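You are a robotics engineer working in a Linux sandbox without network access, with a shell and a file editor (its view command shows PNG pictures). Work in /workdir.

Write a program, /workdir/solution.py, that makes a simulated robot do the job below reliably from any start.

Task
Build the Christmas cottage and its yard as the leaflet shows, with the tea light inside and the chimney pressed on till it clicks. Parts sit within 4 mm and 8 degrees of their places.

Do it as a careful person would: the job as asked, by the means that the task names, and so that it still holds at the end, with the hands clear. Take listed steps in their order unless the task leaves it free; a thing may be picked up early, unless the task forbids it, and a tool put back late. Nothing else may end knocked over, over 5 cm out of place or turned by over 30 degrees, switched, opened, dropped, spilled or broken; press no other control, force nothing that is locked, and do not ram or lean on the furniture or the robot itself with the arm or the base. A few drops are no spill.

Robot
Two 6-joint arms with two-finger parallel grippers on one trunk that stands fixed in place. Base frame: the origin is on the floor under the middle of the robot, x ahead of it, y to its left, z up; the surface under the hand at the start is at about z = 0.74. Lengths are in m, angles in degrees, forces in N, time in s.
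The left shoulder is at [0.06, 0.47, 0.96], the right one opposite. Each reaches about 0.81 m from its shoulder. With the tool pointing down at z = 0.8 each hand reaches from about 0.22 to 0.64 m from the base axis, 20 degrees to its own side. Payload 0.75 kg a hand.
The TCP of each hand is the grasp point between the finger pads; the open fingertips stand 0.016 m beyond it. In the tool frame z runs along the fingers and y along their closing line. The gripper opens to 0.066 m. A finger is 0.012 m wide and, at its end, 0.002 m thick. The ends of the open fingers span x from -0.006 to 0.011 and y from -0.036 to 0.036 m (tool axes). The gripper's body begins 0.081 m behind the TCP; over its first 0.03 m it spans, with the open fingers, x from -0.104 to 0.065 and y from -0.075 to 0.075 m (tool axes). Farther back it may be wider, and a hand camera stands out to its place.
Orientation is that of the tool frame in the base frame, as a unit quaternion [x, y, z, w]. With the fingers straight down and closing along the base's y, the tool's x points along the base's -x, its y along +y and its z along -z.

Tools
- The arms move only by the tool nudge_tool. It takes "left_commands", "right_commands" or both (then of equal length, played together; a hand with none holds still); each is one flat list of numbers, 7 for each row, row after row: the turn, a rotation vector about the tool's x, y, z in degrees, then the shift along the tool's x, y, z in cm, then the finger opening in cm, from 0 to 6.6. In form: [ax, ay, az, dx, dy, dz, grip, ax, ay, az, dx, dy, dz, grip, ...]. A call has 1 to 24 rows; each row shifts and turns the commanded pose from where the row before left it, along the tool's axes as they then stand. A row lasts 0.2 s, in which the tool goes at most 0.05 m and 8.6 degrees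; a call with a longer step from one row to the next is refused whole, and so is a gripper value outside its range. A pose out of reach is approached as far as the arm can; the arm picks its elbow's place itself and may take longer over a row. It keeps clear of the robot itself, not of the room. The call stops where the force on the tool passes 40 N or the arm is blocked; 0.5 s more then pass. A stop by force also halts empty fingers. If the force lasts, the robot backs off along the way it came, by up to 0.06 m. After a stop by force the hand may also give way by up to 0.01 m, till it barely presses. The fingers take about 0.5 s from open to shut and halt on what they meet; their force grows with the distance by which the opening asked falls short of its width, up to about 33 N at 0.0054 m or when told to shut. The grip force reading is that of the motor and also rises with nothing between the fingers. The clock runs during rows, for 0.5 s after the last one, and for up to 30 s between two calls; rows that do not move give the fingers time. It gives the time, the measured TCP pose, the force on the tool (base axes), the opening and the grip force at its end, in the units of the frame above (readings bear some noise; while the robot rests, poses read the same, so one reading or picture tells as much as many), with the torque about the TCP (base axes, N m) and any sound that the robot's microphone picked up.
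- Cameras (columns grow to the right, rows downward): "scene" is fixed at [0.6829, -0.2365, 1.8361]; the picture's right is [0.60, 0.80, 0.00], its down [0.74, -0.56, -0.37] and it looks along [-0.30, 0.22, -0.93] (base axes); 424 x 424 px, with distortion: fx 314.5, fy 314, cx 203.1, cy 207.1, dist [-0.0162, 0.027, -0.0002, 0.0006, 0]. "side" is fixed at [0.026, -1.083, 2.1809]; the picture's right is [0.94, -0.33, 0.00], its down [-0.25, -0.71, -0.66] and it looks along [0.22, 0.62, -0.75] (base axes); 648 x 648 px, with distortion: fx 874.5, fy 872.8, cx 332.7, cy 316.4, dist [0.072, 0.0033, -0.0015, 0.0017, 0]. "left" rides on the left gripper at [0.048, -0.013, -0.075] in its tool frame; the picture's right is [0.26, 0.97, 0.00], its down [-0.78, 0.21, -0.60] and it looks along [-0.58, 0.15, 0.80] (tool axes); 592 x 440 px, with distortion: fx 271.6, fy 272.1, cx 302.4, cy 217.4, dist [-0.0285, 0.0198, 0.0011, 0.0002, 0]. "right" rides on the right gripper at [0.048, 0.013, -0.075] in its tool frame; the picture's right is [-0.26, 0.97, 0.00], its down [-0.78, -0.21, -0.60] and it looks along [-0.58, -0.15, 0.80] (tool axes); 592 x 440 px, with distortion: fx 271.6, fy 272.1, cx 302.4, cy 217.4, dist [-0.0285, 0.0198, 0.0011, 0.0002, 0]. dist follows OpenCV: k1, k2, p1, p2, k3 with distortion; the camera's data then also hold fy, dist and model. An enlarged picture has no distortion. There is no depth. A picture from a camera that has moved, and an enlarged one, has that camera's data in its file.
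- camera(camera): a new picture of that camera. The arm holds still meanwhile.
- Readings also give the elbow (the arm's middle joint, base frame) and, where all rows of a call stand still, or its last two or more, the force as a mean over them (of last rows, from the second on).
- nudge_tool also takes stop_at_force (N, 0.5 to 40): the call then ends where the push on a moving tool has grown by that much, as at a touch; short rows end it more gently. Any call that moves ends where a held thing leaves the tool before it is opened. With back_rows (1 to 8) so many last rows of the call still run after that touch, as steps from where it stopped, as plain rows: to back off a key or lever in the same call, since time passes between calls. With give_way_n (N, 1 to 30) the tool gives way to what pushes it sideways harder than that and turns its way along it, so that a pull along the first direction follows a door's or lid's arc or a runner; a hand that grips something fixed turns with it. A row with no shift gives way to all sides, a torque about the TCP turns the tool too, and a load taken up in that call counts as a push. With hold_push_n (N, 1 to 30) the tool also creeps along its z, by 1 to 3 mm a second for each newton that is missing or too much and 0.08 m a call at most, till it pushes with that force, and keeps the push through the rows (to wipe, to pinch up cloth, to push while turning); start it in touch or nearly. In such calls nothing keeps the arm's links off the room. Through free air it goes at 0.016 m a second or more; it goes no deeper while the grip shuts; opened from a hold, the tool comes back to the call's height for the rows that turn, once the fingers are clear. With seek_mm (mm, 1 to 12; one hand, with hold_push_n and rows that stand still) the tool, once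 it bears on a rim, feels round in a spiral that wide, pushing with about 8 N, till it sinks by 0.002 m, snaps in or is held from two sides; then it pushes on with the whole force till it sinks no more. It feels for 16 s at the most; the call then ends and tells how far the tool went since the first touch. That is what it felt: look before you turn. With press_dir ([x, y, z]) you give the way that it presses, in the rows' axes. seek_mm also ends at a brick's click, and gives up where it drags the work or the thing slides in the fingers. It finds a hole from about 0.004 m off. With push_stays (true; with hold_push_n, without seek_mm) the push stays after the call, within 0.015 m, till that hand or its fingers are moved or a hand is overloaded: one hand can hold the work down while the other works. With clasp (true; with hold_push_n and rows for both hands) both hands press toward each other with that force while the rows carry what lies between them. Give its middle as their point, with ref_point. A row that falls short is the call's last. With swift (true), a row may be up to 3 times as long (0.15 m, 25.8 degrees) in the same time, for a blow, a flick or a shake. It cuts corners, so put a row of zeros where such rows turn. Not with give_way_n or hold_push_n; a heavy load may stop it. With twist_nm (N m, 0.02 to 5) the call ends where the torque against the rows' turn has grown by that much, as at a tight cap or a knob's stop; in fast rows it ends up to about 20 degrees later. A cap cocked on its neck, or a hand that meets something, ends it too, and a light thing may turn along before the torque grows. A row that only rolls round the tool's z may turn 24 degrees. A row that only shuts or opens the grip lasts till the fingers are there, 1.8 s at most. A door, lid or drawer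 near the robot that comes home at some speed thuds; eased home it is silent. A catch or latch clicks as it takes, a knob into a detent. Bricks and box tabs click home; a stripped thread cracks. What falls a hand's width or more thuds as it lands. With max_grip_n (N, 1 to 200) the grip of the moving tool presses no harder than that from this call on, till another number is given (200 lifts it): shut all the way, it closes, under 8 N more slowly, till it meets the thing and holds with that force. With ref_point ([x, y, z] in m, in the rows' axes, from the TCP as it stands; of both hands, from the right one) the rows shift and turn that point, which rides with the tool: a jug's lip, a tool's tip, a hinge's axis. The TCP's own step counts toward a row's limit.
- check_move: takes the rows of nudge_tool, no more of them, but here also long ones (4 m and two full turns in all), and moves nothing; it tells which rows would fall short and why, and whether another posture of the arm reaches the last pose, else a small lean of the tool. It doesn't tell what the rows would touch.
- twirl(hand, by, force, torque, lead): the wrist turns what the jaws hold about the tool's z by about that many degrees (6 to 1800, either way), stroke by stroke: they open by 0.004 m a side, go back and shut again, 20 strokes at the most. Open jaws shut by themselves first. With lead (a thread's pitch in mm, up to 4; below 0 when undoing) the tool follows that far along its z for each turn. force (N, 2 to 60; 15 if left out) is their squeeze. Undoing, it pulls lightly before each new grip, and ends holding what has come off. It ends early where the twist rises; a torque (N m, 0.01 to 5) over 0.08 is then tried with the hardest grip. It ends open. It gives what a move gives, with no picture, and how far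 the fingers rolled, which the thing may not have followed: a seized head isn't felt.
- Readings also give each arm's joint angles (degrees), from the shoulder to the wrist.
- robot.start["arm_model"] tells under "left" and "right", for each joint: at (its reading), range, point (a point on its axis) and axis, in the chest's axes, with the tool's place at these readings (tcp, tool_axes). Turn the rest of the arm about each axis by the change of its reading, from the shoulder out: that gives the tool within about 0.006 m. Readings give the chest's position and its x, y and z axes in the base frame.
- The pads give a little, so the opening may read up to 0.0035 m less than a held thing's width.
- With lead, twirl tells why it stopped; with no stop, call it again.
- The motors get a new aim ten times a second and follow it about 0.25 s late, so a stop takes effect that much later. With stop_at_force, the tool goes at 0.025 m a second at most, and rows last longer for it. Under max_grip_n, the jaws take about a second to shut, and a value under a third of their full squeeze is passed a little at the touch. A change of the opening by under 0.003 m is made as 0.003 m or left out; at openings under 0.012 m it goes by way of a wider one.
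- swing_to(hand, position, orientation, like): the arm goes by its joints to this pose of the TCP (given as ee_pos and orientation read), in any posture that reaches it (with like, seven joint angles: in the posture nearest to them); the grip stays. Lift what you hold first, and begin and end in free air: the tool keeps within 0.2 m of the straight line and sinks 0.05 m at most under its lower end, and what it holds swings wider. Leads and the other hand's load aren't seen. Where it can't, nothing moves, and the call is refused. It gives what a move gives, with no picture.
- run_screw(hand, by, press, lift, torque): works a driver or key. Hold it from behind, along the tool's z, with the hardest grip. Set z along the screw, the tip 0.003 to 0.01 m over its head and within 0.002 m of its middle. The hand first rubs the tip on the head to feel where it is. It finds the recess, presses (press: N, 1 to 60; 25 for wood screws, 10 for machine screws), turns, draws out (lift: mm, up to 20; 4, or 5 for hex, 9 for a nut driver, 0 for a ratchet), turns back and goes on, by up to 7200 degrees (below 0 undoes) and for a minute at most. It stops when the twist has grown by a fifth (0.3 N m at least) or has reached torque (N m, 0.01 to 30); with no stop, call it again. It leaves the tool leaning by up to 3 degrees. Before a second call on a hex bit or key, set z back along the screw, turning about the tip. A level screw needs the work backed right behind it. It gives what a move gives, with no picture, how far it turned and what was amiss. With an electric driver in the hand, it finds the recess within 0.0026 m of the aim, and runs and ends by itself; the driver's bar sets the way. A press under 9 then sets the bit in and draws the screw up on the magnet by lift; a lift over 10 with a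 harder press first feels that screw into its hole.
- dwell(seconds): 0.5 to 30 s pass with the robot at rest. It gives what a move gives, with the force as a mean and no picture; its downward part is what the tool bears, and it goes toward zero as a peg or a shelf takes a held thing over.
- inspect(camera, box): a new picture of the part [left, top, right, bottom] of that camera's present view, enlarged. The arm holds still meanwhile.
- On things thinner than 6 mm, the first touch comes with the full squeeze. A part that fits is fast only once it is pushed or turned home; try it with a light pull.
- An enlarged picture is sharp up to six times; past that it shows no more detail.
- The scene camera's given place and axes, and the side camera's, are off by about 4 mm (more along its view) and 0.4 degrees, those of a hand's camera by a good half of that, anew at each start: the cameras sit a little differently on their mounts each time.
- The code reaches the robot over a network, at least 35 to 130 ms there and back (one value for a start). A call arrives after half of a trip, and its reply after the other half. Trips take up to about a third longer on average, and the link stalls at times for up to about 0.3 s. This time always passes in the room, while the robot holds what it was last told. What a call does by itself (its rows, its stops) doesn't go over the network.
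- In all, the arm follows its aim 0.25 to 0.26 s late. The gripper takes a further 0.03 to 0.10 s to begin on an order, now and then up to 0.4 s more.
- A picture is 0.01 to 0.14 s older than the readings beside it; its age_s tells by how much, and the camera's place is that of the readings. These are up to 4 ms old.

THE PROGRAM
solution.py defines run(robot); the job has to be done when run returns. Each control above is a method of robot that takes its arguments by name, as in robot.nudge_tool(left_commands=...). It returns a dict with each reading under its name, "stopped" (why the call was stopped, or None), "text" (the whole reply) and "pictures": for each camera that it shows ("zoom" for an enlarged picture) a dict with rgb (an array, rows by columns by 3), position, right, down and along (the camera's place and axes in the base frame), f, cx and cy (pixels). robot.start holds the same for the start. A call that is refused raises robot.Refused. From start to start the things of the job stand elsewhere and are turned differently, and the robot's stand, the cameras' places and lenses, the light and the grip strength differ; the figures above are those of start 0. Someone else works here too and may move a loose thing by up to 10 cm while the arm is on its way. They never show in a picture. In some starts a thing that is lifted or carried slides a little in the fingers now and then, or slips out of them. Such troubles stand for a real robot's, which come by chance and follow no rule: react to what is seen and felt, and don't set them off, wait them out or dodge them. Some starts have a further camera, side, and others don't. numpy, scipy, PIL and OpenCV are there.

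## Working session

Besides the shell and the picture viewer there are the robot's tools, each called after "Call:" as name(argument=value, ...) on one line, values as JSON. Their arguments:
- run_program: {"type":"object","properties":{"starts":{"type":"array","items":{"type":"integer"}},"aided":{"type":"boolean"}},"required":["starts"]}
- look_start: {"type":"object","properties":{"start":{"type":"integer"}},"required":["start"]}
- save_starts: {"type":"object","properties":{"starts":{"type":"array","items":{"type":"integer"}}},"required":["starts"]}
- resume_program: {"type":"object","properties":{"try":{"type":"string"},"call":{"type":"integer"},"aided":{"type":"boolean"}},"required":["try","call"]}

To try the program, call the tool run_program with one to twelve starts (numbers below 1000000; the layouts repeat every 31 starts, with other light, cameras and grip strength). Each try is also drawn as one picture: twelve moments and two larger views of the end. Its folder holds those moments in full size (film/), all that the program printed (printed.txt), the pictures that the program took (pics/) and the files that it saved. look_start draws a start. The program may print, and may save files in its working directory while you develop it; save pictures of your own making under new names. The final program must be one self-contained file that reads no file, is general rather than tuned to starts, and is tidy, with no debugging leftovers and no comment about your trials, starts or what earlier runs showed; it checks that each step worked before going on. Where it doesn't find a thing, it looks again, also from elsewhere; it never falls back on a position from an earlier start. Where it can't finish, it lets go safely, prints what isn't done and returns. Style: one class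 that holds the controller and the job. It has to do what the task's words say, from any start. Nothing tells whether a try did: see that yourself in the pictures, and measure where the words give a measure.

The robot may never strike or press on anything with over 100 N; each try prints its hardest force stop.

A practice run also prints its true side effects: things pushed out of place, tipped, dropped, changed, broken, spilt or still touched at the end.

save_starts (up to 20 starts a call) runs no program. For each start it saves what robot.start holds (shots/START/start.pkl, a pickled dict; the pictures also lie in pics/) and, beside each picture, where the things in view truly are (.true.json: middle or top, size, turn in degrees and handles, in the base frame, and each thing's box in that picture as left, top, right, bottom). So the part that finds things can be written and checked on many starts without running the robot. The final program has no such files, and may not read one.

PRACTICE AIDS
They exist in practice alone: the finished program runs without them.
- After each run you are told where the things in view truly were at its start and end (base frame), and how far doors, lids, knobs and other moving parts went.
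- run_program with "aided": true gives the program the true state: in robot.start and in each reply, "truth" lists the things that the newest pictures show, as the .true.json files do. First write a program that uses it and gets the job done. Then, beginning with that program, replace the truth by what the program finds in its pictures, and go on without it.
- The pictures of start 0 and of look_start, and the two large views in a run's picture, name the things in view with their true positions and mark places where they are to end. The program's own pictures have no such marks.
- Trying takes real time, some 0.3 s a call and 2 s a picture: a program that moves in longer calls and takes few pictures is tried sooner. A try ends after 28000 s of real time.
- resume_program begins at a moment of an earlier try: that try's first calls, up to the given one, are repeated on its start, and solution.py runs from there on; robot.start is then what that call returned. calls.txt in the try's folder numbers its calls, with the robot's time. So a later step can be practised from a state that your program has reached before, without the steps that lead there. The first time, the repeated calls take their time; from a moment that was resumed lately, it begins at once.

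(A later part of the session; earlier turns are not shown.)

```bash
cd /workdir && cat src/d_control.py
```

```text
# ---------------------------------------------------------------- the controller and the job

SAG = np.array([[0, 1.45, 0.45, 0, 0.1, 0], [0, 2, 1, 0, 0, 0]]) * DEG                  # at half a metre's reach, and per metre
PLAY = np.array([[0.16, 1.25, 0.4, 0.04, 0.15, 0.12], [0, 1.5, 0.3, 0, 0, 0]]) * DEG  # half the dead band, likewise
BREAKAWAY = np.array([0.15, 0.1, 0.3, 0.3, 0.4, 0.3]) * DEG                           # the step that takes up all the play
SCATTER = np.array([0.05, 0.17, 0.3, 0.1, 0.18, 0.1]) * DEG                           # of the lag, from move to move
STIFFNESS = np.array([43, 265, 227, 10, 37, 10])                                      # N m per radian
OFFSETS, STAND, LOCAL, MOUNT = (slice(start, start + 6) for start in range(0, 24, 6))
LOCAL_SPREAD = spread_of(1.5, 0.35)
SEATED = spread_of((0.6, 0.6, 0.3), (0.7, 0.7, 1.5))
ROUGHLY = spread_of((12, 12, 0.4), (0.05, 0.05, 4))
WIDE = 0.066
TABLE_TOP = 0.74
FINEST = 0.28 * MM                                            # the size of a pixel past which enlarging is of no use
PADS = np.array([3, 0, 8]) * MM                               # the middle of the pads, in the tool frame
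TABLE_GRID = np.stack(np.meshgrid(np.arange(0.1, 1.0, 0.005), np.arange(-0.9, 0.9, 0.005), [TABLE_TOP]), -1)[:, :, 0]
OUTLOOKS = [(0.45, 0.28, 0.42, 55, 12), (0.55, 0.22, 0.36, 60, 25), (0.4, 0.25, 0.33, 68, 35)]  # x, y, distance, angles
NOWHERE = flat(0, 0, -5000)
HANDOVER_COST = 5
ATTITUDES = Rotation.from_quat(np.random.default_rng(0).normal(size=(3000, 4))).as_matrix()


def grip_pose(point, depth, spin, tilt):
    """The tool's pose with a point that far from its fingertips. A positive tilt lowers the hand's camera."""
    rotation = turn(Z * spin * DEG) @ turn(-Y * tilt * DEG) @ DOWN
    return pose(rotation, point - rotation @ [PADS[0], 0, 0.017 - depth])


def eye_pose(arm, target, distance, elevation, azimuth):
    """The tool's pose from which its camera sees a target past the fingers."""
    sight = turn(Z * azimuth * DEG) @ turn(Y * elevation * DEG) @ X
    rotation = turn(Z * (azimuth - 15 * SIDE[arm.hand]) * DEG) @ turn(Y * (elevation - 68) * DEG) @ DOWN
    return pose(rotation, target - sight * distance - rotation @ arm.lens[:3, 3])


def part(entry, holds, turns, spins=(0, 180), play=8):
    """How a kind of part is handled, from millimetres and degrees.

    entry: how far over its seat it begins to go in; holds: where it may be taken, best first, each as x, z, its
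    width there and the distance from the fingertips; turns: in how many ways round it fits; spins: from which
    sides it can be taken; play: the room that is left to each open finger.
    """
    tilts = [sign * tilt for tilt in (10, 20, 30, 45, 60, 75, 90, 105, 120, 135) for sign in (1, -1)] + [0]
    grips = [Record(pose=grip_pose(np.array([x, 0, z]) * MM, depth * MM, spin, tilt), width=width * MM,
                    opening=min((width + 2 * play) * MM, WIDE), cost=min(rank, 1) + ((tilt - 15) / 35) ** 2, rank=rank)
             for rank, (x, z, width, depth) in enumerate(holds) for spin in ((0,) if turns > 4 else spins) for tilt in tilts]
    return Record(entry=entry * MM, grips=sorted(grips, key=lambda grip: grip.cost), turns=turns, round=turns > 4)


PARTS = {
    "post": part(15, [(0, 58, 18, 13), (0, 25, 18, 6)], 1, spins=(0, 90, 180, 270)),
    "gable": part(70, [(0, 88, 4, 13), (-20, 68, 4, 9), (20, 68, 4, 9)], 2),
    "window wall": part(70, [(0, 60, 4, 13), (-30, 62, 4, 9), (30, 62, 4, 9)], 2),
    "door wall": part(70, [(0, 63, 4, 13), (-30, 62, 4, 9), (30, 62, 4, 9)], 2),
    "roof": part(12, [(0, 55, 14, 6), (-35, 55, 14, 6), (35, 55, 14, 6)], 2),
    "fence": part(12, [(0, 23, 6, 13), (-28, 25, 9, 9), (28, 25, 9, 9)], 2),
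    "tea light": part(5, [(0, 13.5, 38, 5), (0, 9, 38, 9)], 24, play=7),
    "chimney": part(12, [(0, 27, 21, 10), (0, 17, 18, 5), (0, 7, 17, 5)], 24),
    "green tree": part(12, [(0, 66, 21, 9), (0, 40, 30, 8), (0, 6.5, 22, 8)], 24, play=10),
    "red tree": part(12, [(0, 52, 21, 9), (0, 32, 29, 8), (0, 6.5, 22, 8)], 24, play=10),
    "pink tree": part(12, [(0, 40, 21, 9), (0, 6.5, 22, 8)], 24, play=10),
    "snowman": part(12, [(0, 39, 23, 10), (0, 15, 32, 8)], 24),
    "lamp": part(12, [(0, 76, 19, 11), (0, 7, 15, 5)], 24),
}
BOARDS = ("base", "board", "rack")
STOCK = {
    "rack": [*[(f"post {index + 1}", "post", (x, -110)) for index, x in enumerate((98, 32, -34, -100))],
             ("gable 1", "gable", (-85, 10)), ("gable 2", "gable", (-85, 85)),
             ("door wall", "door wall", (-65, -50)), ("window wall", "window wall", (65, -50))],
    "board": [("snowman", "snowman", BOARD_HOLES["snowman"]), ("lamp", "lamp", BOARD_HOLES["lamp"]),
              ("fence 1", "fence", (75, -50)), ("fence 2", "fence", (75, -105))],
}
LOOSE = ("roof", "green tree", "pink tree", "red tree", "tea light", "chimney")
STEPS = [                                                     # in the leaflet's order: the part, on what it goes, and where
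    *[(f"post {index + 1}", "base", flat(x, y, 0, 90 * index)) for index, (x, y) in enumerate(SOCKETS)],
    ("tea light", "base", flat(0, 35)),
    ("gable 1", "base", flat(53, 35, 0, 90)), ("gable 2", "base", flat(-53, 35, 0, 90)),
    ("window wall", "base", flat(0, 72)), ("door wall", "base", flat(0, -2)),
    ("roof", "base", flat(0, 35, 62)), ("chimney", "roof", flat(0, 0, 60.5)),
    *[(name, "base", flat(*spot)) for name, spot in YARD_HOLES.items()],
    ("fence 1", "base", flat(-58, -86)), ("fence 2", "base", flat(58, -86)),
]


def stances(kind):
    """The ways in which a thing may rest: rotations, and for each how deep it sits in a hole."""
    if kind in BOARDS + ("roof",):
        ways = [(yaw, 0, 0, 0) for yaw in range(0, 360, 10)]
    else:
        spins, sink = ((0,) if PARTS[kind].round else (0, 90, 180, 270)), -SHAPES[kind].skin[:, 2].min()
        ways = [(yaw, tilt, spin, 0) for yaw in range(0, 360, 20) for tilt in (45, 90, 104, 135) for spin in spins]
        ways += [(yaw, tilt, 0, depth) for yaw in range(0, 360, 360 if PARTS[kind].round else 15)
                 for tilt, depth in ((0, 0), (0, sink), (180, 0))]
    ways = np.array(ways, float)
    return Rotation.from_euler("ZXZ", ways[:, :3], degrees=True).as_matrix(), ways[:, 3]


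def ways_round(frame, turns):
    """The poses that a part with that much symmetry can't be told from; a round one's first has its y axis level."""
    start = np.arctan2(frame[2, 1], frame[2, 0]) / DEG if turns > 4 else 0
    return [frame @ flat(0, 0, 0, start + 360 * index / turns) for index in range(turns)]


def difference(kind, first, second):
    """The twist from one pose of a thing to another, apart from what its symmetry hides."""
    if kind in PARTS and PARTS[kind].round:
        return np.r_[second[:3, 3] - first[:3, 3], turn_of(tip_over(first[:3, 2], second[:3, 2]))]
    return min((twist_between(frame, second) for frame in ways_round(first, PARTS[kind].turns if kind in PARTS else 1)), key=norm)


def backed(tool, distance):
    return shifted(tool, -distance * tool[:3, 2])


def skin_of(item):
    return carry(item.pose, item.shape.skin)


def middle_of(item):
    return carry(item.pose, item.shape.middle)


class Trouble(Exception):
    """A step did not work."""


class Builder:
    """Keeps one joint estimate of the arms' errors and of all things' poses, and builds the kit by it."""

    def __init__(self, robot):
        self.robot, self.spread, self.things, self.fixed, self.arms = robot, np.zeros((0, 0)), {}, [], {}
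        self.moment = 0
        for hand in SIDE:
            slot = self.allot(linalg.block_diag(np.diag((np.array([1, 1.5, 1.5, 1.5, 2.5, 2.5]) * DEG) ** 2),
                                                spread_of(4, 0.4), LOCAL_SPREAD, spread_of(2.5, 0.25)))
            self.arms[hand] = Record(hand=hand, slot=slot, error=np.zeros(24), joints=None, grip=WIDE, load=None)
        self.scene = Record(slot=self.allot(spread_of(6, 0.4)), error=np.zeros(6))
        self.read(robot.start)
        for hand, arm in self.arms.items():
            self.restart(arm)
            arm.lens = inverse(tool_at(hand, arm.joints)) @ view_of(robot.start["pictures"][hand]).pose

    # ------------------------------------------------------------ the estimate

    def allot(self, spread):
        start = len(self.spread)
        self.spread = linalg.block_diag(self.spread, spread)
        return slice(start, len(self.spread))

    def add(self, name, kind, frame, spread, parent=None):
        item = self.things[name] = thing(kind, frame, name)
        item.slot, item.holder, item.sure, item.done = self.allot(spread), None, parent is not None, False
        self.put(item, frame, spread, parent)
        return item

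    def rebind(self, item, slopes, spread):
        """From now on the item's error is these slopes times the other errors, plus one of its own."""
        rows = slopes @ self.spread
        self.spread[item.slot], self.spread[:, item.slot] = rows, rows.T
        self.spread[item.slot, item.slot] = rows @ slopes.T + spread

    def put(self, item, frame, spread, parent=None):
        """Notes that the item stands there, as far as its parent stands where it is thought to."""
        self.rebind(item, self.slopes(parent, frame[:3, 3]), spread)
        item.pose, item.parent = frame, parent

    def loosen(self, item, spread):
        """Allows for a move of the item, and with it of all that stands on it."""
        slopes = np.zeros((len(self.spread), 6))
        for other in self.things.values():
            carrier = other
            while carrier and carrier is not item:
                carrier = carrier.parent
            if carrier:
                slopes[other.slot] = lever(other.pose[:3, 3] - item.pose[:3, 3])
        self.spread += slopes @ spread @ slopes.T

    def slopes(self, body, point):
        """How the errors move a thing, an arm's tool or nothing, as a twist at that point."""
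        result = np.zeros((6, len(self.spread)))
        if body is None:
            return result
        if hasattr(body, "hand"):
            _, points, axes = chain(body.hand, body.joints + body.error[OFFSETS])
            result[:, body.slot.start:body.slot.start + 18] = np.c_[
                np.c_[np.cross(axes, point - points), axes].T, lever(point - points[0]), lever(point - body.tool[:3, 3])]
            return result
        result = self.slopes(body.holder, point)
        if body.slot:
            result[:, body.slot] = lever(point - body.pose[:3, 3]) @ both(body.holder.tool[:3, :3] if body.holder else np.eye(3))
        return result

    def camera_slopes(self, shot, point):
        result = self.slopes(shot.arm, point)
        reach = lever(point - shot.views[0].pose[:3, 3])
        if shot.arm:
            result[:, shot.arm.slot.stop - 6:shot.arm.slot.stop] = reach @ both(shot.arm.tool[:3, :3])
        else:
            result[:, self.scene.slot] = reach
        return result

    def correct(self, slopes, expected, change, left):
        """Takes in a measurement: it changed something that had covariance `expected`, and `left` remains."""
        gain = self.spread @ slopes.T @ np.linalg.inv(expected)
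        self.spread -= gain @ (expected - left) @ gain.T
        self.spread = (self.spread + self.spread.T) / 2
        change = gain @ change
        for body in [*self.arms.values(), self.scene]:
            body.error = body.error + change[body.slot]
        for item in self.things.values():
            if item.holder:
                item.hold = twisted(item.hold, change[item.slot])
            else:
                item.pose = twisted(item.pose, change[item.slot])
        self.refresh()

    def stand(self, arm):
        foot = pose(None, shoulder(arm.hand))
        return twisted(foot, arm.error[STAND]) @ inverse(foot)

    def true_tool(self, arm, joints):
        return twisted(self.stand(arm) @ tool_at(arm.hand, joints + arm.error[OFFSETS]), arm.error[LOCAL])

    def joints_to(self, arm, tool):
        """What the joints read when the tool truly is there, or None where it can't be."""
        joints = joints_for(arm.hand, inverse(self.stand(arm)) @ twisted(tool, -arm.error[LOCAL]))
        return None if joints is None else joints - arm.error[OFFSETS]

    def refresh(self):
        for arm in self.arms.values():
            arm.tool = self.true_tool(arm, arm.joints)
            if arm.load:
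                arm.load.pose = arm.tool @ arm.load.hold

    def note_joints(self, arm, reading):
        """Takes in a pose reading. What was known of the arm's local error fades as it moves on."""
        joints = joints_for(arm.hand, reading)
        if arm.joints is not None:
            keep = np.exp(-norm(joints - arm.joints) / 0.8)
            local = slice(arm.slot.start + LOCAL.start, arm.slot.start + LOCAL.stop)
            arm.error[LOCAL] *= keep
            self.spread[local] *= keep
            self.spread[:, local] *= keep
            self.spread[local, local] += (1 - keep ** 2) * LOCAL_SPREAD
        arm.joints = joints

    def read(self, reply):
        for hand, arm in self.arms.items():
            self.note_joints(arm, pose(Rotation.from_quat(reply[hand + "_orientation"]).as_matrix(), reply[hand + "_ee_pos"]))
            arm.opening = reply[hand + "_opening"]
        self.moment += 1
        self.refresh()
        return reply

    # ------------------------------------------------------------ looking

    def shoot(self, camera, box=None):
        reply = self.robot.inspect(camera=camera, box=box) if box else self.robot.camera(camera=camera)
        view = view_of(reply["pictures"]["zoom" if box else camera])
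        shot = Record(camera=camera, arm=self.arms.get(camera), views=[view], given=view.pose, moment=self.moment)
        if shot.arm:
            self.note_joints(shot.arm, view.pose @ inverse(shot.arm.lens))
            self.refresh()
        return self.aimed(shot)

    def aimed(self, shot):
        """Gives the shot's views the camera's pose and the hands' poses as they are now thought to have been."""
        for view in shot.views:
            if not shot.arm:
                view.pose = twisted(shot.given, self.scene.error)
            if shot.moment == self.moment:
                view.hands = [piece for arm in self.arms.values() for piece in (
                    fingers(arm.tool, arm.opening) if arm is shot.arm else arm_things(arm.hand, arm.tool, arm.opening))]
                if shot.arm:
                    view.pose = shot.arm.tool @ twisted(shot.arm.lens, shot.arm.error[MOUNT])
        return shot

    def enlarge(self, shot, points):
        """Adds an enlarged picture of those points to the shot."""
        view = shot.views[0]
        pixels = np.clip(project(view, points), 0, view.size - 1)
        finest = FINEST * view.focal[0] / norm(points.mean(0) - view.pose[:3, 3])
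        size = view.size * np.clip(((np.ptp(pixels, axis=0) + 24) / view.size).max(), np.clip(finest, 1 / 6, 1), 1)
        corner = np.clip((pixels.min(0) + pixels.max(0) - size) / 2, 0, view.size - size)
        shot.views += self.shoot(shot.camera, [int(edge) for edge in (*corner, *(corner + size))]).views
        return self.aimed(shot)

    def others(self, *spared):
        """The room and all things but these."""
        return [item for item in self.things.values() if not any(item is other for other in spared)] + self.fixed

    def fit(self, shot, targets, others=None):
        """Finds the edges of some things in the shot, near where they are expected."""
        others, views = others or self.others(*targets), self.aimed(shot).views
        slopes = np.vstack([self.slopes(item, item.pose[:3, 3]) - self.camera_slopes(shot, item.pose[:3, 3])
                            for item in targets])
        expected = slopes @ self.spread @ slopes.T + np.kron(np.eye(len(targets)), spread_of(0.15, 0.1))
        start = search(views[0], others, targets, expected)
        start = align(views[:1], others, targets, expected, start, (7, 4)).change
        result = align(views, others, targets, expected, start, (5, 2.5) if len(views) > 1 else (2.5,))
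        result.slopes, result.expected, result.share = slopes, expected, result.found / np.maximum(result.seen, 1)
        return result

    def observe(self, shot, targets, others=None):
        """Corrects the estimate by the things that show where expected; gives the share of their edges that is found."""
        shares, whole = {}, 0
        while targets:
            result = self.fit(shot, targets, others)
            shares.update({item.name: share for item, share, seen in zip(targets, result.share, result.seen) if seen >= 12})
            amiss, whole = (result.share < 0.45) & (result.seen >= 10), max(whole, result.seen.sum())
            if not amiss.any() and result.found.sum() >= max(15, 0.35 * whole):
                self.correct(result.slopes, result.expected, result.change, result.spread)
                self.aimed(shot)
                return shares
            targets = [item for item, bad, seen in zip(targets, amiss, result.seen) if amiss.any() and seen and not bad]
        return dict.fromkeys(shares, 0)

    def calibrate(self, arm):
        """Finds how the hand's camera sits, from the open fingertips in its picture."""
        shot = self.shoot(arm.hand)
        shot.moment, shot.views[0].hands = None, []
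        tips = [thing(kind, arm.tool @ pose(None, side * Y * arm.opening / 2))
                for kind, side in (("fingertip", 1), ("other fingertip", -1))]
        for tip in tips:
            tip.holder, tip.slot = arm, None
        self.observe(shot, tips, [thing("backdrop", arm.tool)])

    # ------------------------------------------------------------ moving

    def send(self, arm, aims, rest=0, **options):
        """Plays one row for each of these joint aims, then some that stand still."""
        rows = []
        for joints in aims:
            step = inverse(arm.command) @ tool_at(arm.hand, joints)
            rows.append(np.round(np.r_[turn_of(step[:3, :3]) / DEG, step[:3, 3] * 100], 2))
            arm.command, arm.aim = arm.command @ pose(turn(rows[-1][:3] * DEG), rows[-1][3:] / 100), joints
        rows = [[*map(float, row), round(arm.grip * 100, 2)] for row in rows + [np.zeros(6)] * rest]
        for start in range(0, len(rows), 24):
            reply = self.read(self.robot.nudge_tool(**{arm.hand + "_commands": sum(rows[start:start + 24], [])}, **options))
            if reply["stopped"]:
                self.restart(arm)
                break
        for other in self.arms.values():
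            if other.load and other.opening < 1 * MM:
                item = self.unload(other, spread_of(20, 20))
                item.sure, item.pose = False, pose(item.pose[:3, :3], [*item.pose[:2, 3], TABLE_TOP])
                raise Trouble(f"the {item.name} slipped out of the fingers")
        return reply

    def unload(self, arm, spread, parent=None):
        item = arm.load
        item.holder = arm.load = None
        self.put(item, item.pose, spread, parent)
        return item

    def restart(self, arm):
        """At the start and after a stop, the robot's command is about where the tool is."""
        arm.aim, arm.command = arm.joints, tool_at(arm.hand, arm.joints)
        arm.bias, arm.doubt, arm.synced = np.zeros(6), np.full(6, DEG ** 2), False

    def swing(self, arm, goal):
        """Takes the arm through free air to a pose, after which the robot's command is exactly known."""
        joints = joints_for(arm.hand, goal)
        self.read(self.robot.swing_to(hand=arm.hand, position=goal[:3, 3].tolist(), like=np.insert(joints / DEG, 2, 0).tolist(),
                                      orientation=Rotation.from_matrix(goal[:3, :3]).as_quat().tolist()))
        arm.aim, arm.command, arm.bias, arm.synced = joints, goal, np.zeros(6), True

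    def follow(self, arm, path, pace=0.035, rest=1, free=True, **options):
        """Takes the joints' readings along a path, making up for their sag and play; in free air it learns the rest."""
        aims, aim, last, first = [], arm.aim, arm.joints, arm.joints
        for joints in path:
            reach = [1, norm((chain(arm.hand, joints)[1][4] - shoulder(arm.hand))[:2]) - 0.5]
            way = np.clip((joints - last) / BREAKAWAY, -1, 1)
            goal = joints - arm.bias - reach @ SAG + way * (reach @ PLAY)
            step = twist_between(tool_at(arm.hand, aim), tool_at(arm.hand, goal))
            count = int(max(norm(step[:3]) / pace, norm(step[3:]) / (7 * DEG), norm(goal - aim) / (12 * DEG))) + 1
            aims += [aim + (goal - aim) * (index + 1) / count for index in range(count)]
            aim, last = goal, joints
        reply = self.send(arm, aims, rest, **options)
        if free and not reply["stopped"]:
            arm.doubt += (0.2 * SCATTER) ** 2 + 4 * SCATTER ** 2 * min(norm(last - first), 1)
            gain = arm.doubt / (arm.doubt + SCATTER ** 2 + ((1 - np.abs(way)) * (reach @ PLAY)) ** 2)
            arm.bias, arm.doubt = arm.bias + gain * (arm.joints - last), arm.doubt * (1 - gain)
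        return reply

    def line(self, arm, start, goal, pace=0.03):
        """The joints' readings along a straight line of the tool."""
        step = twist_between(start, goal)
        count = int(max(norm(step[:3]) / pace, norm(step[3:]) / (6.5 * DEG))) + 1
        path = [self.joints_to(arm, between(start, goal, (index + 1) / count)) for index in range(count)]
        if any(joints is None for joints in path):
            raise Trouble("a place is out of reach")
        return path

    def move(self, arm, goal, pace=0.03, **options):
        return self.follow(arm, self.line(arm, arm.tool, goal, pace), pace * 1.15, **options)

    def press(self, arm, start, force):
        """Bears down with about that force more than at the aim `start`, and with none sideways."""
        tool, points, axes = chain(arm.hand, arm.joints)
        goal = start - force * np.cross(axes, carry(tool, PADS) - points)[:, 2] / STIFFNESS
        count = int(norm(twist_between(arm.command, tool_at(arm.hand, goal))[:3]) / 0.005) + 1
        return self.send(arm, [arm.aim + (goal - arm.aim) * (index + 1) / count for index in range(count)], 1)

    def set_grip(self, arm, opening, **options):
        arm.grip = float(np.clip(opening, 0, WIDE))
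        return self.send(arm, [], 3, **options)
```

```bash
cd /workdir && cat src/e_plan.py src/f_find.py
```

```text
    # ------------------------------------------------------------ planning ways

    def partner(self, arm):
        return next(other for other in self.arms.values() if other is not arm)

    def strain(self, arm, tool):
        """How awkward a posture is: infinite where the arm can't take it."""
        joints = self.joints_to(arm, tool)
        if joints is None or np.any(joints < JOINT_LOW + 6 * DEG) or np.any(joints > JOINT_HIGH - 6 * DEG):
            return np.inf
        _, _, elbow, roll, wrist, _ = joints / DEG
        if elbow < 26 or wrist < 12 or abs(roll) > 120:
            return np.inf
        return (max(55 - elbow, 0) / 20) ** 2 + (max(35 - wrist, 0) / 20) ** 2

    def bulk(self, arm, tool):
        """The arm with its load, were its tool there."""
        load = [thing(arm.load.kind, tool @ arm.load.hold)] if arm.load else []
        return arm_things(arm.hand, tool, max(arm.opening, arm.grip)) + load

    def obstacles(self, arm):
        other = self.partner(arm)
        return self.others(arm.load) + arm_things(other.hand, other.tool, other.opening)

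    def passable(self, arm, path, margin):
        """Whether a path keeps a margin from everything; near its ends the margin is less."""
        obstacles, tools = self.obstacles(arm), [self.true_tool(arm, joints) for joints in path]
        gone = np.cumsum([0] + [norm(twist_between(*pair) * [1, 1, 1, 0.12, 0.12, 0.12]) for pair in zip(tools, tools[1:])])
        ends = [max(gap(self.bulk(arm, tool), obstacles, margin), 0) - 3 * MM for tool in (tools[0], tools[-1])]
        needed = np.minimum(margin, np.minimum(ends[0] + 0.2 * gone, ends[1] + 0.2 * (gone[-1] - gone)))
        return all(gap(self.bulk(arm, tool), obstacles, need) >= need for tool, need in zip(tools, needed) if need > 0)

    def raised(self, arm, tool, height):
        """The way up to a height, drawn in toward the shoulder as far as the reach demands."""
        inward, path = unit((shoulder(arm.hand) - tool[:3, 3]) * [1, 1, 0]), []
        while tool[2, 3] < height:
            tool = shifted(tool, 0.02 * Z)
            options = [shifted(tool, inward * step) for step in np.arange(0, 0.05, 0.004)]
            tool = next((option for option in options if self.strain(arm, option) < np.inf), None)
            if tool is None:
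                break
            path.append(self.joints_to(arm, tool))
        return path

    def route(self, arm, goal, margin):
        """A free path of the joints to a pose of the tool, or None."""
        rest = self.joints_to(arm, self.rest_pose(arm))
        for detour in ([], [rest]):
            for height in (0, 0.88, 0.93, 0.98, 1.03, 1.08):
                path = [arm.joints] + self.raised(arm, arm.tool, height)
                last = self.raised(arm, goal, height)[::-1] + [self.joints_to(arm, goal)]
                for joints in detour + last[:1]:
                    span = joints - path[-1]
                    count = int(max(norm(span[:3]) / (3 * DEG), norm(span[3:]) / (6 * DEG))) + 1
                    path += [path[-1] + span * (index + 1) / count for index in range(count)]
                if self.passable(arm, path + last[1:], margin):
                    return path[1:] + last[1:]
        return None

    def rest_pose(self, arm):
        return pose(DOWN, [0.25, 0.36 * SIDE[arm.hand], 1.04])

    def travel(self, arm, goal, alone=False, room=()):
        """Takes the tool to a pose. The other arm makes way if it is near the path, or near these further poses."""
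        if self.joints_to(arm, goal) is None:
            raise Trouble("a place is out of reach")
        other = self.partner(arm)
        path = self.route(arm, goal, 0.025)
        if not alone and (not path or any(gap(self.bulk(arm, tool), self.bulk(other, other.tool), 0.03) < 0.03
                                          for tool in (goal, *room))):
            self.travel(other, self.rest_pose(other), alone=True)
            path = self.route(arm, goal, 0.025)
        path = path or self.route(arm, goal, 0.012) or self.route(arm, goal, 0.005)
        if not path:
            raise Trouble("there is no free way")
        if self.follow(arm, path, rest=2)["stopped"]:
            raise Trouble("the arm was stopped on its way")

    def settle(self, arm, goal, slack, tries=4):
        """Corrects the tool till its pads are within some slack of their goal."""
        for _ in range(tries):
            error = lever(arm.tool[:3, :3] @ PADS) @ twist_between(arm.tool, goal)
            if norm(error[:3]) < slack and norm(error[3:]) < 1.5 * DEG:
                break
            self.move(arm, goal)

    def viewpoint(self, arm, items, target, distance, axis=None, busy=(), elevation=35):
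        """The best pose from which a hand sees some things, if it can be along a level axis: its cost, and the pose."""
        rows = np.vstack([np.c_[carry(item.pose, item.shape.patches[::4, :3]), item.shape.patches[::4, 3:6] @ item.pose[:3, :3].T]
                          for item in items])
        choices, best = [], (np.inf, None)
        for azimuth in range(0, 360, 15):
            askew = 0 if axis is None else 2 * (1 - abs(turn(Z * azimuth * DEG)[:, 0] @ unit(axis * [1, 1, 0])))
            for slope in (25, 35, 47, 60):
                for scale in (1, 1.3):
                    tool = eye_pose(arm, target, distance * scale, slope, azimuth)
                    choices.append((self.strain(arm, tool) + askew + ((slope - elevation) / 35) ** 2 + 2 * (scale - 1), tool))
        others = self.others(*map(self.things.get, {item.name for item in items})) + list(busy)
        for cost, tool in sorted(choices, key=lambda choice: choice[0]):
            if cost >= best[0]:
                break
            if gap(arm_things(arm.hand, tool, WIDE), others + items, 0.03) >= 0.03:
                eye = (tool @ arm.lens)[:3, 3]
                rays = rows[:, :3] - eye
                weight = np.maximum(-(unit(rays) * rows[:, 3:]).sum(1), 0) / (0.02 + norm(rows[:, :3] - target))
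                cost += 6 * np.average(cast(others, eye, unit(rays))[0] < norm(rays) - 2 * MM, weights=weight + 1e-12)
                best = min(best, (cost, tool), key=lambda choice: choice[0])
        return best

    # ------------------------------------------------------------ planning grips

    def easiest(self, arm, item, frames, grip, rise, bound=np.inf):
        """Of several poses of a part, the one that is easiest to reach with this grip, as a link of a plan, or None."""
        obstacles, best = self.others(item), None
        tools = [(frame, frame @ grip.pose) for frame in frames]
        choices = [(self.strain(arm, tool) + (1 + tool[2, 2]) + 4 * tool[2, 1] ** 2, frame, tool)
                   for frame, tool in tools if tool[2, 2] < 0.05 and abs(tool[2, 1]) < 0.5]
        for cost, frame, tool in sorted(choices, key=lambda choice: choice[0]):
            if cost < bound:
                cost += self.strain(arm, shifted(tool, rise * Z))
            for height in (0, 0.015, 0.04):
                if cost < bound:
                    pieces, around = arm_things(arm.hand, shifted(tool, height * Z), grip.opening), obstacles + [moved(item, frame)]
                    far = gap(pieces[2:], around, 0.03)
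                    near = gap(pieces[:2], around, 0.007) if far > 0.008 else 0
                    cost += (1 - near / 0.007) ** 2 + 2 * (1 - far / 0.03) ** 2 if near > 0.001 else np.inf
            if cost < bound:
                bound, best = cost, Record(arm=arm, grip=grip, frame=frame, cost=cost)
        return best

    def meeting(self, item, giver, taker):
        """How one hand can pass a part to the other: the cost, the part's pose and the taker's grip, or None."""
        def hand(link, grip, back, opening):
            pieces = arm_things(link.arm.hand, backed(grip, back), opening)
            return pieces[:3] + pieces[4:]

        first, choices = giver.grip.pose, []
        for spin in range(0, 360, 30 if PARTS[item.kind].round else 360):
            second, room = flat(0, 0, 0, spin) @ taker.grip.pose, 0.015
            for back in (0, 0.015, 0.035):
                if room > 0.004:
                    room = gap(hand(giver, first, 0, giver.grip.width), hand(taker, second, back, taker.grip.opening), room)
                if room > 0.004:
                    room = gap(hand(giver, first, back, giver.grip.opening), hand(taker, second, 0, taker.grip.width), room)
            if room > 0.004:
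                choices.append((4 * (1 - room / 0.015) ** 2, second))
        best, obstacles = None, self.others(item)
        for cramp, second in sorted(choices, key=lambda choice: choice[0])[:3]:
            pairs = ((giver.arm, first), (taker.arm, second))
            merit = sum(ATTITUDES @ grip[:3, 2] @ [0.25, -0.5 * SIDE[arm.hand], -0.83] for arm, grip in pairs)
            for attitude in ATTITUDES[np.argsort(-merit)[:25]]:
                for place in ((0.33, 0, 1.0), (0.28, 0, 0.93), (0.4, 0, 1.05), (0.33, -0.15, 0.98), (0.33, 0.15, 1.02)):
                    frame = pose(attitude, place - attitude @ item.shape.middle)
                    cost = cramp + sum(self.strain(arm, backed(frame @ grip, back)) for arm, grip in pairs for back in (0, 0.06))
                    if cost < (best.cost - 0.1 if best else np.inf):
                        bodies = [arm_things(arm.hand, frame @ grip, WIDE) for arm, grip in pairs]
                        if (gap(bodies[0] + bodies[1] + [moved(item, frame)], obstacles, 0.03) >= 0.03
                                and gap(bodies[0][2:], bodies[1][2:], 0.025) >= 0.025):
                            best = Record(cost=cost, frame=frame, grip=Record(**{**vars(taker.grip), "pose": second}))
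        return best

    def plan(self, item, seat):
        """The grips, one after the other and by the hands in turn, that take a part from where it is to its seat."""
        kind, arms = PARTS[item.kind], list(self.arms.values())
        sources, seats = ways_round(item.pose, kind.turns if kind.round else 1), ways_round(seat, kind.turns)
        takes, sets, meetings = {}, {}, {}

        def taking(arm, grip):
            if (arm.hand, id(grip)) not in takes:
                takes[arm.hand, id(grip)] = self.easiest(arm, item, sources, grip, 0.04, 12)
            return takes[arm.hand, id(grip)]

        def setting(arm, grip):
            if (arm.hand, id(grip)) not in sets:
                sets[arm.hand, id(grip)] = self.easiest(arm, item, seats, grip, kind.entry + 0.02, 12)
            return sets[arm.hand, id(grip)]

        def passing(giver, taker):
            if (id(giver), id(taker)) not in meetings:
                meetings[id(giver), id(taker)] = self.meeting(item, giver, taker)
            return meetings[id(giver), id(taker)]

        best, bound = None, np.inf
        held = item.holder and Record(arm=item.holder, cost=0, grip=Record(**{**vars(item.grip), "pose": inverse(item.hold)}))
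        for arm, grip in [(held.arm, held.grip)] if held else [(arm, grip) for grip in kind.grips for arm in arms]:
            start = grip.cost < bound and (held or taking(arm, grip))
            end = start and grip.cost + start.cost < bound and setting(arm, grip)
            if end and grip.cost + start.cost + end.cost < bound:
                best, bound = Record(start=start, end=end, meeting=None), grip.cost + start.cost + end.cost
        if best and (held or bound < HANDOVER_COST + 3):
            return best
        starts = [held] if held else [link for grip in kind.grips for arm in arms for link in [taking(arm, grip)] if link]
        ends = [link for grip in kind.grips if starts and grip.cost < 6 for arm in arms for link in [setting(arm, grip)] if link]
        chains = [(start.cost + HANDOVER_COST + end.cost + end.grip.cost, start, end)
                  for start in starts for end in ends if start.arm is not end.arm]
        aids = {arm.hand: [Record(arm=self.partner(arm), grip=grip) for grip in kind.grips if abs(grip.pose[2, 2]) < 0.6]
                for arm in arms}
        chains += [(start.cost + 2 * HANDOVER_COST + end.cost + end.grip.cost, start, aid, end)
                   for start in sorted(starts, key=lambda link: link.cost)[:3]
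                   for end in sorted((link for link in ends if link.arm is start.arm), key=lambda link: link.cost + link.grip.cost)[:3]
                   for aid in aids[start.arm.hand]]
        for cost, *links in sorted(chains, key=lambda links: links[0]):
            if cost > bound - 1 or len(meetings) > 400:
                break
            for giver, taker in zip(links, links[1:]):
                cost = cost + passing(giver, taker).cost if cost < bound and passing(giver, taker) else np.inf
            if cost < bound:
                best, bound = Record(start=links[0], end=links[-1], meeting=passing(*links[:2])), cost
        return best

    # ------------------------------------------------------------ finding the kit

    def family(self, item):
        """The item and all that stands on it."""
        return [item] + [member for other in self.things.values() if other.parent is item for member in self.family(other)]

    def relocate(self, item, frame, spread, parent=None):
        """Notes that the item, with all that stands on it, is somewhere else."""
        members, change = self.family(item), frame @ inverse(item.pose)
        self.put(item, frame, spread, parent)
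        for member in members[1:]:
            self.put(member, change @ member.pose, SEATED, member.parent)

    def measure_table(self, shot):
        """Finds the table's edges, and so the wall to its left."""
        proof = evidence(shot.views[0], [thing("backdrop", flat(550, 0, 520))])
        row, column, plain = cells(proof, TABLE_GRID)
        cost = proof.cost[row, column]
        green = plain & (cost[..., MATERIAL["table"]] < np.minimum(cost[..., MATERIAL["hand"]], 1.4))
        (near, right, _), (_, left, top) = np.percentile(TABLE_GRID[ndimage.binary_opening(green, iterations=3)] / MM, [0.1, 99.9], axis=0)
        self.fixed = [fixture(box("table", (near - 5, 1200), (right - 5, left + 5), (top - 30, top))),
                      fixture(box("snow", (0, 1200), (left + 15, left + 100), (top - 30, top + 600), False))]

    def measure_leaflet(self, shot):
        """Rules out the space in which the leaflet stands."""
        proof, table = evidence(shot.views[0], self.others()), self.fixed[0].shape.solids[0]
        row, column, plain = cells(proof, TABLE_GRID)
        white = plain & (proof.gain[row, column, MATERIAL["snow"]] > 0.3) & (outside(table, TABLE_GRID - 0.02 * Z + 0.03 * Y) < 0)
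        labels, count = ndimage.label(ndimage.binary_opening(ndimage.binary_closing(white, iterations=2), iterations=3))
        if count:
            near, right, top = TABLE_GRID[labels == 1 + np.bincount(labels.ravel())[1:].argmax()].min(0) / MM
            self.fixed.append(fixture(solid("hand", [(x, y, top + z) for x, z in ((near - 5, 0), (near + 90, 320), (1200, 320), (1200, 0))
                                                     for y in (right - 10, 900)], False)))

    def options(self, item, shots, near=None, reach=0.16):
        """Where the shots' colours suggest that a thing is: anywhere on the table, or near a point."""
        members, table = self.family(item), self.fixed[0].shape.solids[0]
        proofs = [evidence(view, self.others(*members)) for shot in shots for view in self.aimed(shot).views[1:] or shot.views]
        region = np.c_[table.low[:2], np.minimum(table.high[:2], [0.62 if item.kind in BOARDS else 0.82, 1])]
        if near is not None:
            region = np.clip(near[:2], region[:, 0], region[:, 1])[:, None] + [-reach, reach]
        boards = [] if item.kind in BOARDS else [self.things[name] for name in BOARDS]
        scale, distinct = np.array([1, 1, 2, 0.04, 0.04, 0.04]), []
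        for option in likely_poses(proofs, members, self.fixed[:1] + boards, region, stances(item.kind), -1 if boards else -0.2):
            if option.share > 0.1 and all(norm(difference(item.kind, option.pose, other.pose) * scale) > 0.015 for other in distinct):
                distinct.append(option)
        return distinct

    def find_board(self, item, shots, near=None):
        """Finds the base, the rack or the board; the edges of it and of what stands on it tell which way round it is."""
        options, best = self.options(item, shots, near), Record(share=0.6, pose=None)
        turned = [option.pose @ flat(0, 0, 0, yaw) for option in options[:2] for yaw in (90, 180, 270)]
        before = item.pose
        for frame in [option.pose for option in options[:4]] + turned + [option.pose for option in options[4:12]]:
            self.relocate(item, frame, ROUGHLY)
            fits = [self.fit(shot, self.family(item)) for shot in shots]
            share = sum(fit.found.sum() for fit in fits) / (sum(fit.seen.sum() for fit in fits) + 30)
            if share > best.share:
                best = Record(share=share, pose=frame)
            if share > 0.72:
                break
        item.sure = best.pose is not None
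        self.relocate(item, best.pose if item.sure else before, ROUGHLY)
        for shot in shots * item.sure:
            self.observe(shot, self.family(item))

    def overview(self, *corners):
        """The scene camera's picture, enlarged round these points of the table, or else over each half of it."""
        shot = self.shoot("scene")
        for points in [corners] if corners else [[(x, y * side, 0.76) for x in (0.26, 0.76) for y in (-0.1, 0.6)] for side in (1, -1)]:
            self.enlarge(shot, np.array(points))
        return shot

    def outlook(self, index):
        """Pictures of the whole table from the scene camera and from both hands, which look from elsewhere each time."""
        for arm in self.arms.values():
            x, y, distance, elevation, azimuth = OUTLOOKS[index % len(OUTLOOKS)]
            side = SIDE[arm.hand]
            tool = eye_pose(arm, np.array([x, y * side, 0.75]), distance, elevation, -azimuth * side)
            if arm.synced:
                self.travel(arm, tool)
            else:
                self.swing(arm, tool)
        return [self.overview(), *map(self.shoot, SIDE)]

    def spot(self, item, shots, wrong=()):
        """Notes where a loose part most likely is, leaving out the places where it was looked for in vain."""
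        options = [option for option in self.options(item, shots) if option.share > 0.2
                   and all(norm(carry(option.pose, item.shape.middle) - place) > 0.04 for place in wrong)]
        self.relocate(item, options[0].pose if options else NOWHERE, spread_of(5, 10))
        return bool(options)

    def survey(self):
        """Finds the table, the boards with their stock, and roughly the loose parts."""
        for arm in self.arms.values():
            self.calibrate(arm)
        for name in BOARDS + LOOSE:
            item = self.add(name, name, NOWHERE, SEATED)
            for member, kind, place in STOCK.get(name, ()):
                self.add(member, kind, NOWHERE @ flat(*place), SEATED, item)
        first = self.overview()
        for index in range(2 * len(OUTLOOKS)):
            shots = self.outlook(index)
            if not self.fixed:
                self.measure_table(shots[0])
            for name in BOARDS:
                if not self.things[name].sure:
                    self.find_board(self.things[name], shots)
            if all(self.things[name].sure for name in BOARDS):
                break
        else:
            raise Trouble("the base, the rack or the board can't be found")
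        self.measure_leaflet(shots[0])
        for shot in shots:
            self.observe(shot, list(self.things.values()))
        for name in LOOSE:
            self.spot(self.things[name], shots + [first])

    def pinpoint(self, item):
        """Looks closely from two sides at where a part is thought to be, and finds just how it lies there."""
        target, shots, axis = middle_of(item), [], None
        box_around = target + lattice(*[(step * (item.shape.radius + 0.02), 1) for step in np.eye(3)]) * [1, 1, 0.6]
        for _ in range(2):
            views = [(*self.viewpoint(arm, [item], target, 0.14 + item.shape.radius, axis, elevation=45), arm)
                     for arm in self.arms.values() if not arm.load]
            _, tool, arm = min(views, key=lambda view: view[0])
            if tool is not None:
                arm.grip = WIDE
                self.travel(arm, tool)
                shots.append(self.shoot(arm.hand))
                self.observe(shots[-1], [other for other in self.things.values() if other.sure and other is not item])
                axis = np.cross(Z, target - self.enlarge(shots[-1], box_around).views[0].pose[:3, 3])
        shots.append(self.overview(*box_around))
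        views, best = [shot.views[-1] for shot in shots], Record(merit=0.9, pose=None)
        options = self.options(item, shots, target, 0.05)
        for option in options[:5]:
            upright = option.pose[2, 2] > 0.9999
            spread = spread_of((4, 4, 1), (0.7, 0.7, 5)) if upright else spread_of((4, 4, 2), 8)
            fit = align(views, self.others(item), [moved(item, option.pose)], spread, np.zeros(6), (16, 10, 6, 4))
            merit = fit.found[0] / (fit.seen[0] + 10) + option.share * option.score / options[0].score
            self.log("   option", option.pose[:3, 3], np.degrees(np.arccos(option.pose[2, 2].clip(-1, 1))), option.share, option.score * 1e3, fit.found, fit.seen, fit.change * U)
            if merit > best.merit:
                best = Record(merit=merit, pose=twisted(option.pose, fit.change))
        item.sure = best.pose is not None
        if item.sure:
            self.relocate(item, best.pose, spread_of(2, 3))
        return shots

    def locate(self, item):
        """Finds a part that is loose or has moved: first where it was, then all over the table."""
        wrong = []
        for index in range(2 * len(OUTLOOKS)):
            if item.pose[2, 3] > 0:
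                wrong.append(middle_of(item))
                self.pinpoint(item)
                if item.sure:
                    return
            shots = self.outlook(index)
            for shot in shots:
                self.observe(shot, [other for other in self.things.values() if other.sure])
            self.spot(item, shots, wrong[1:] if index % len(OUTLOOKS) else ())
        raise Trouble(f"the {item.name} can't be found")

    def look(self, arms, focus, close=None):
        """Corrects the estimate by these hands' pictures, enlarged round some points if they are given.

        A thing of the focus that doesn't show where it is expected is looked for around there. Gives those not found.
        """
        shares = {}
        for arm in arms:
            shot = self.shoot(arm.hand)
            if close is not None:
                self.enlarge(shot, close)
            targets = [item for item in self.things.values() if item.sure]
            found = self.observe(shot, targets)
            for size in (3, 9):
                amiss = [item for item in focus if max(found.get(item.name, 1), shares.get(item.name, 0)) < 0.55]
                for item in amiss:
                    self.unsettle(item, size)
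                if amiss:
                    found = self.observe(shot, targets)
            shares = {name: max(found.get(name, 0), shares.get(name, 0)) for name in {*found, *shares}}
        return [item.name for item in focus if shares.get(item.name, 1) < 0.55]

    def unsettle(self, item, size):
        """Allows for a thing's having slid by about that many millimetres, in the fingers or on what bears it."""
        if item.holder:
            reach = lever(item.hold[:3, 3] - PADS)
            self.loosen(item, size ** 2 * reach @ spread_of((1, 0.2, 1), (0.5, 1.5, 0.5)) @ reach.T)
        else:
            self.loosen(item, size ** 2 * (spread_of((1, 1, 0), (0, 0, 0.4)) if item.kind in BOARDS else spread_of(0.7, 1)))
```

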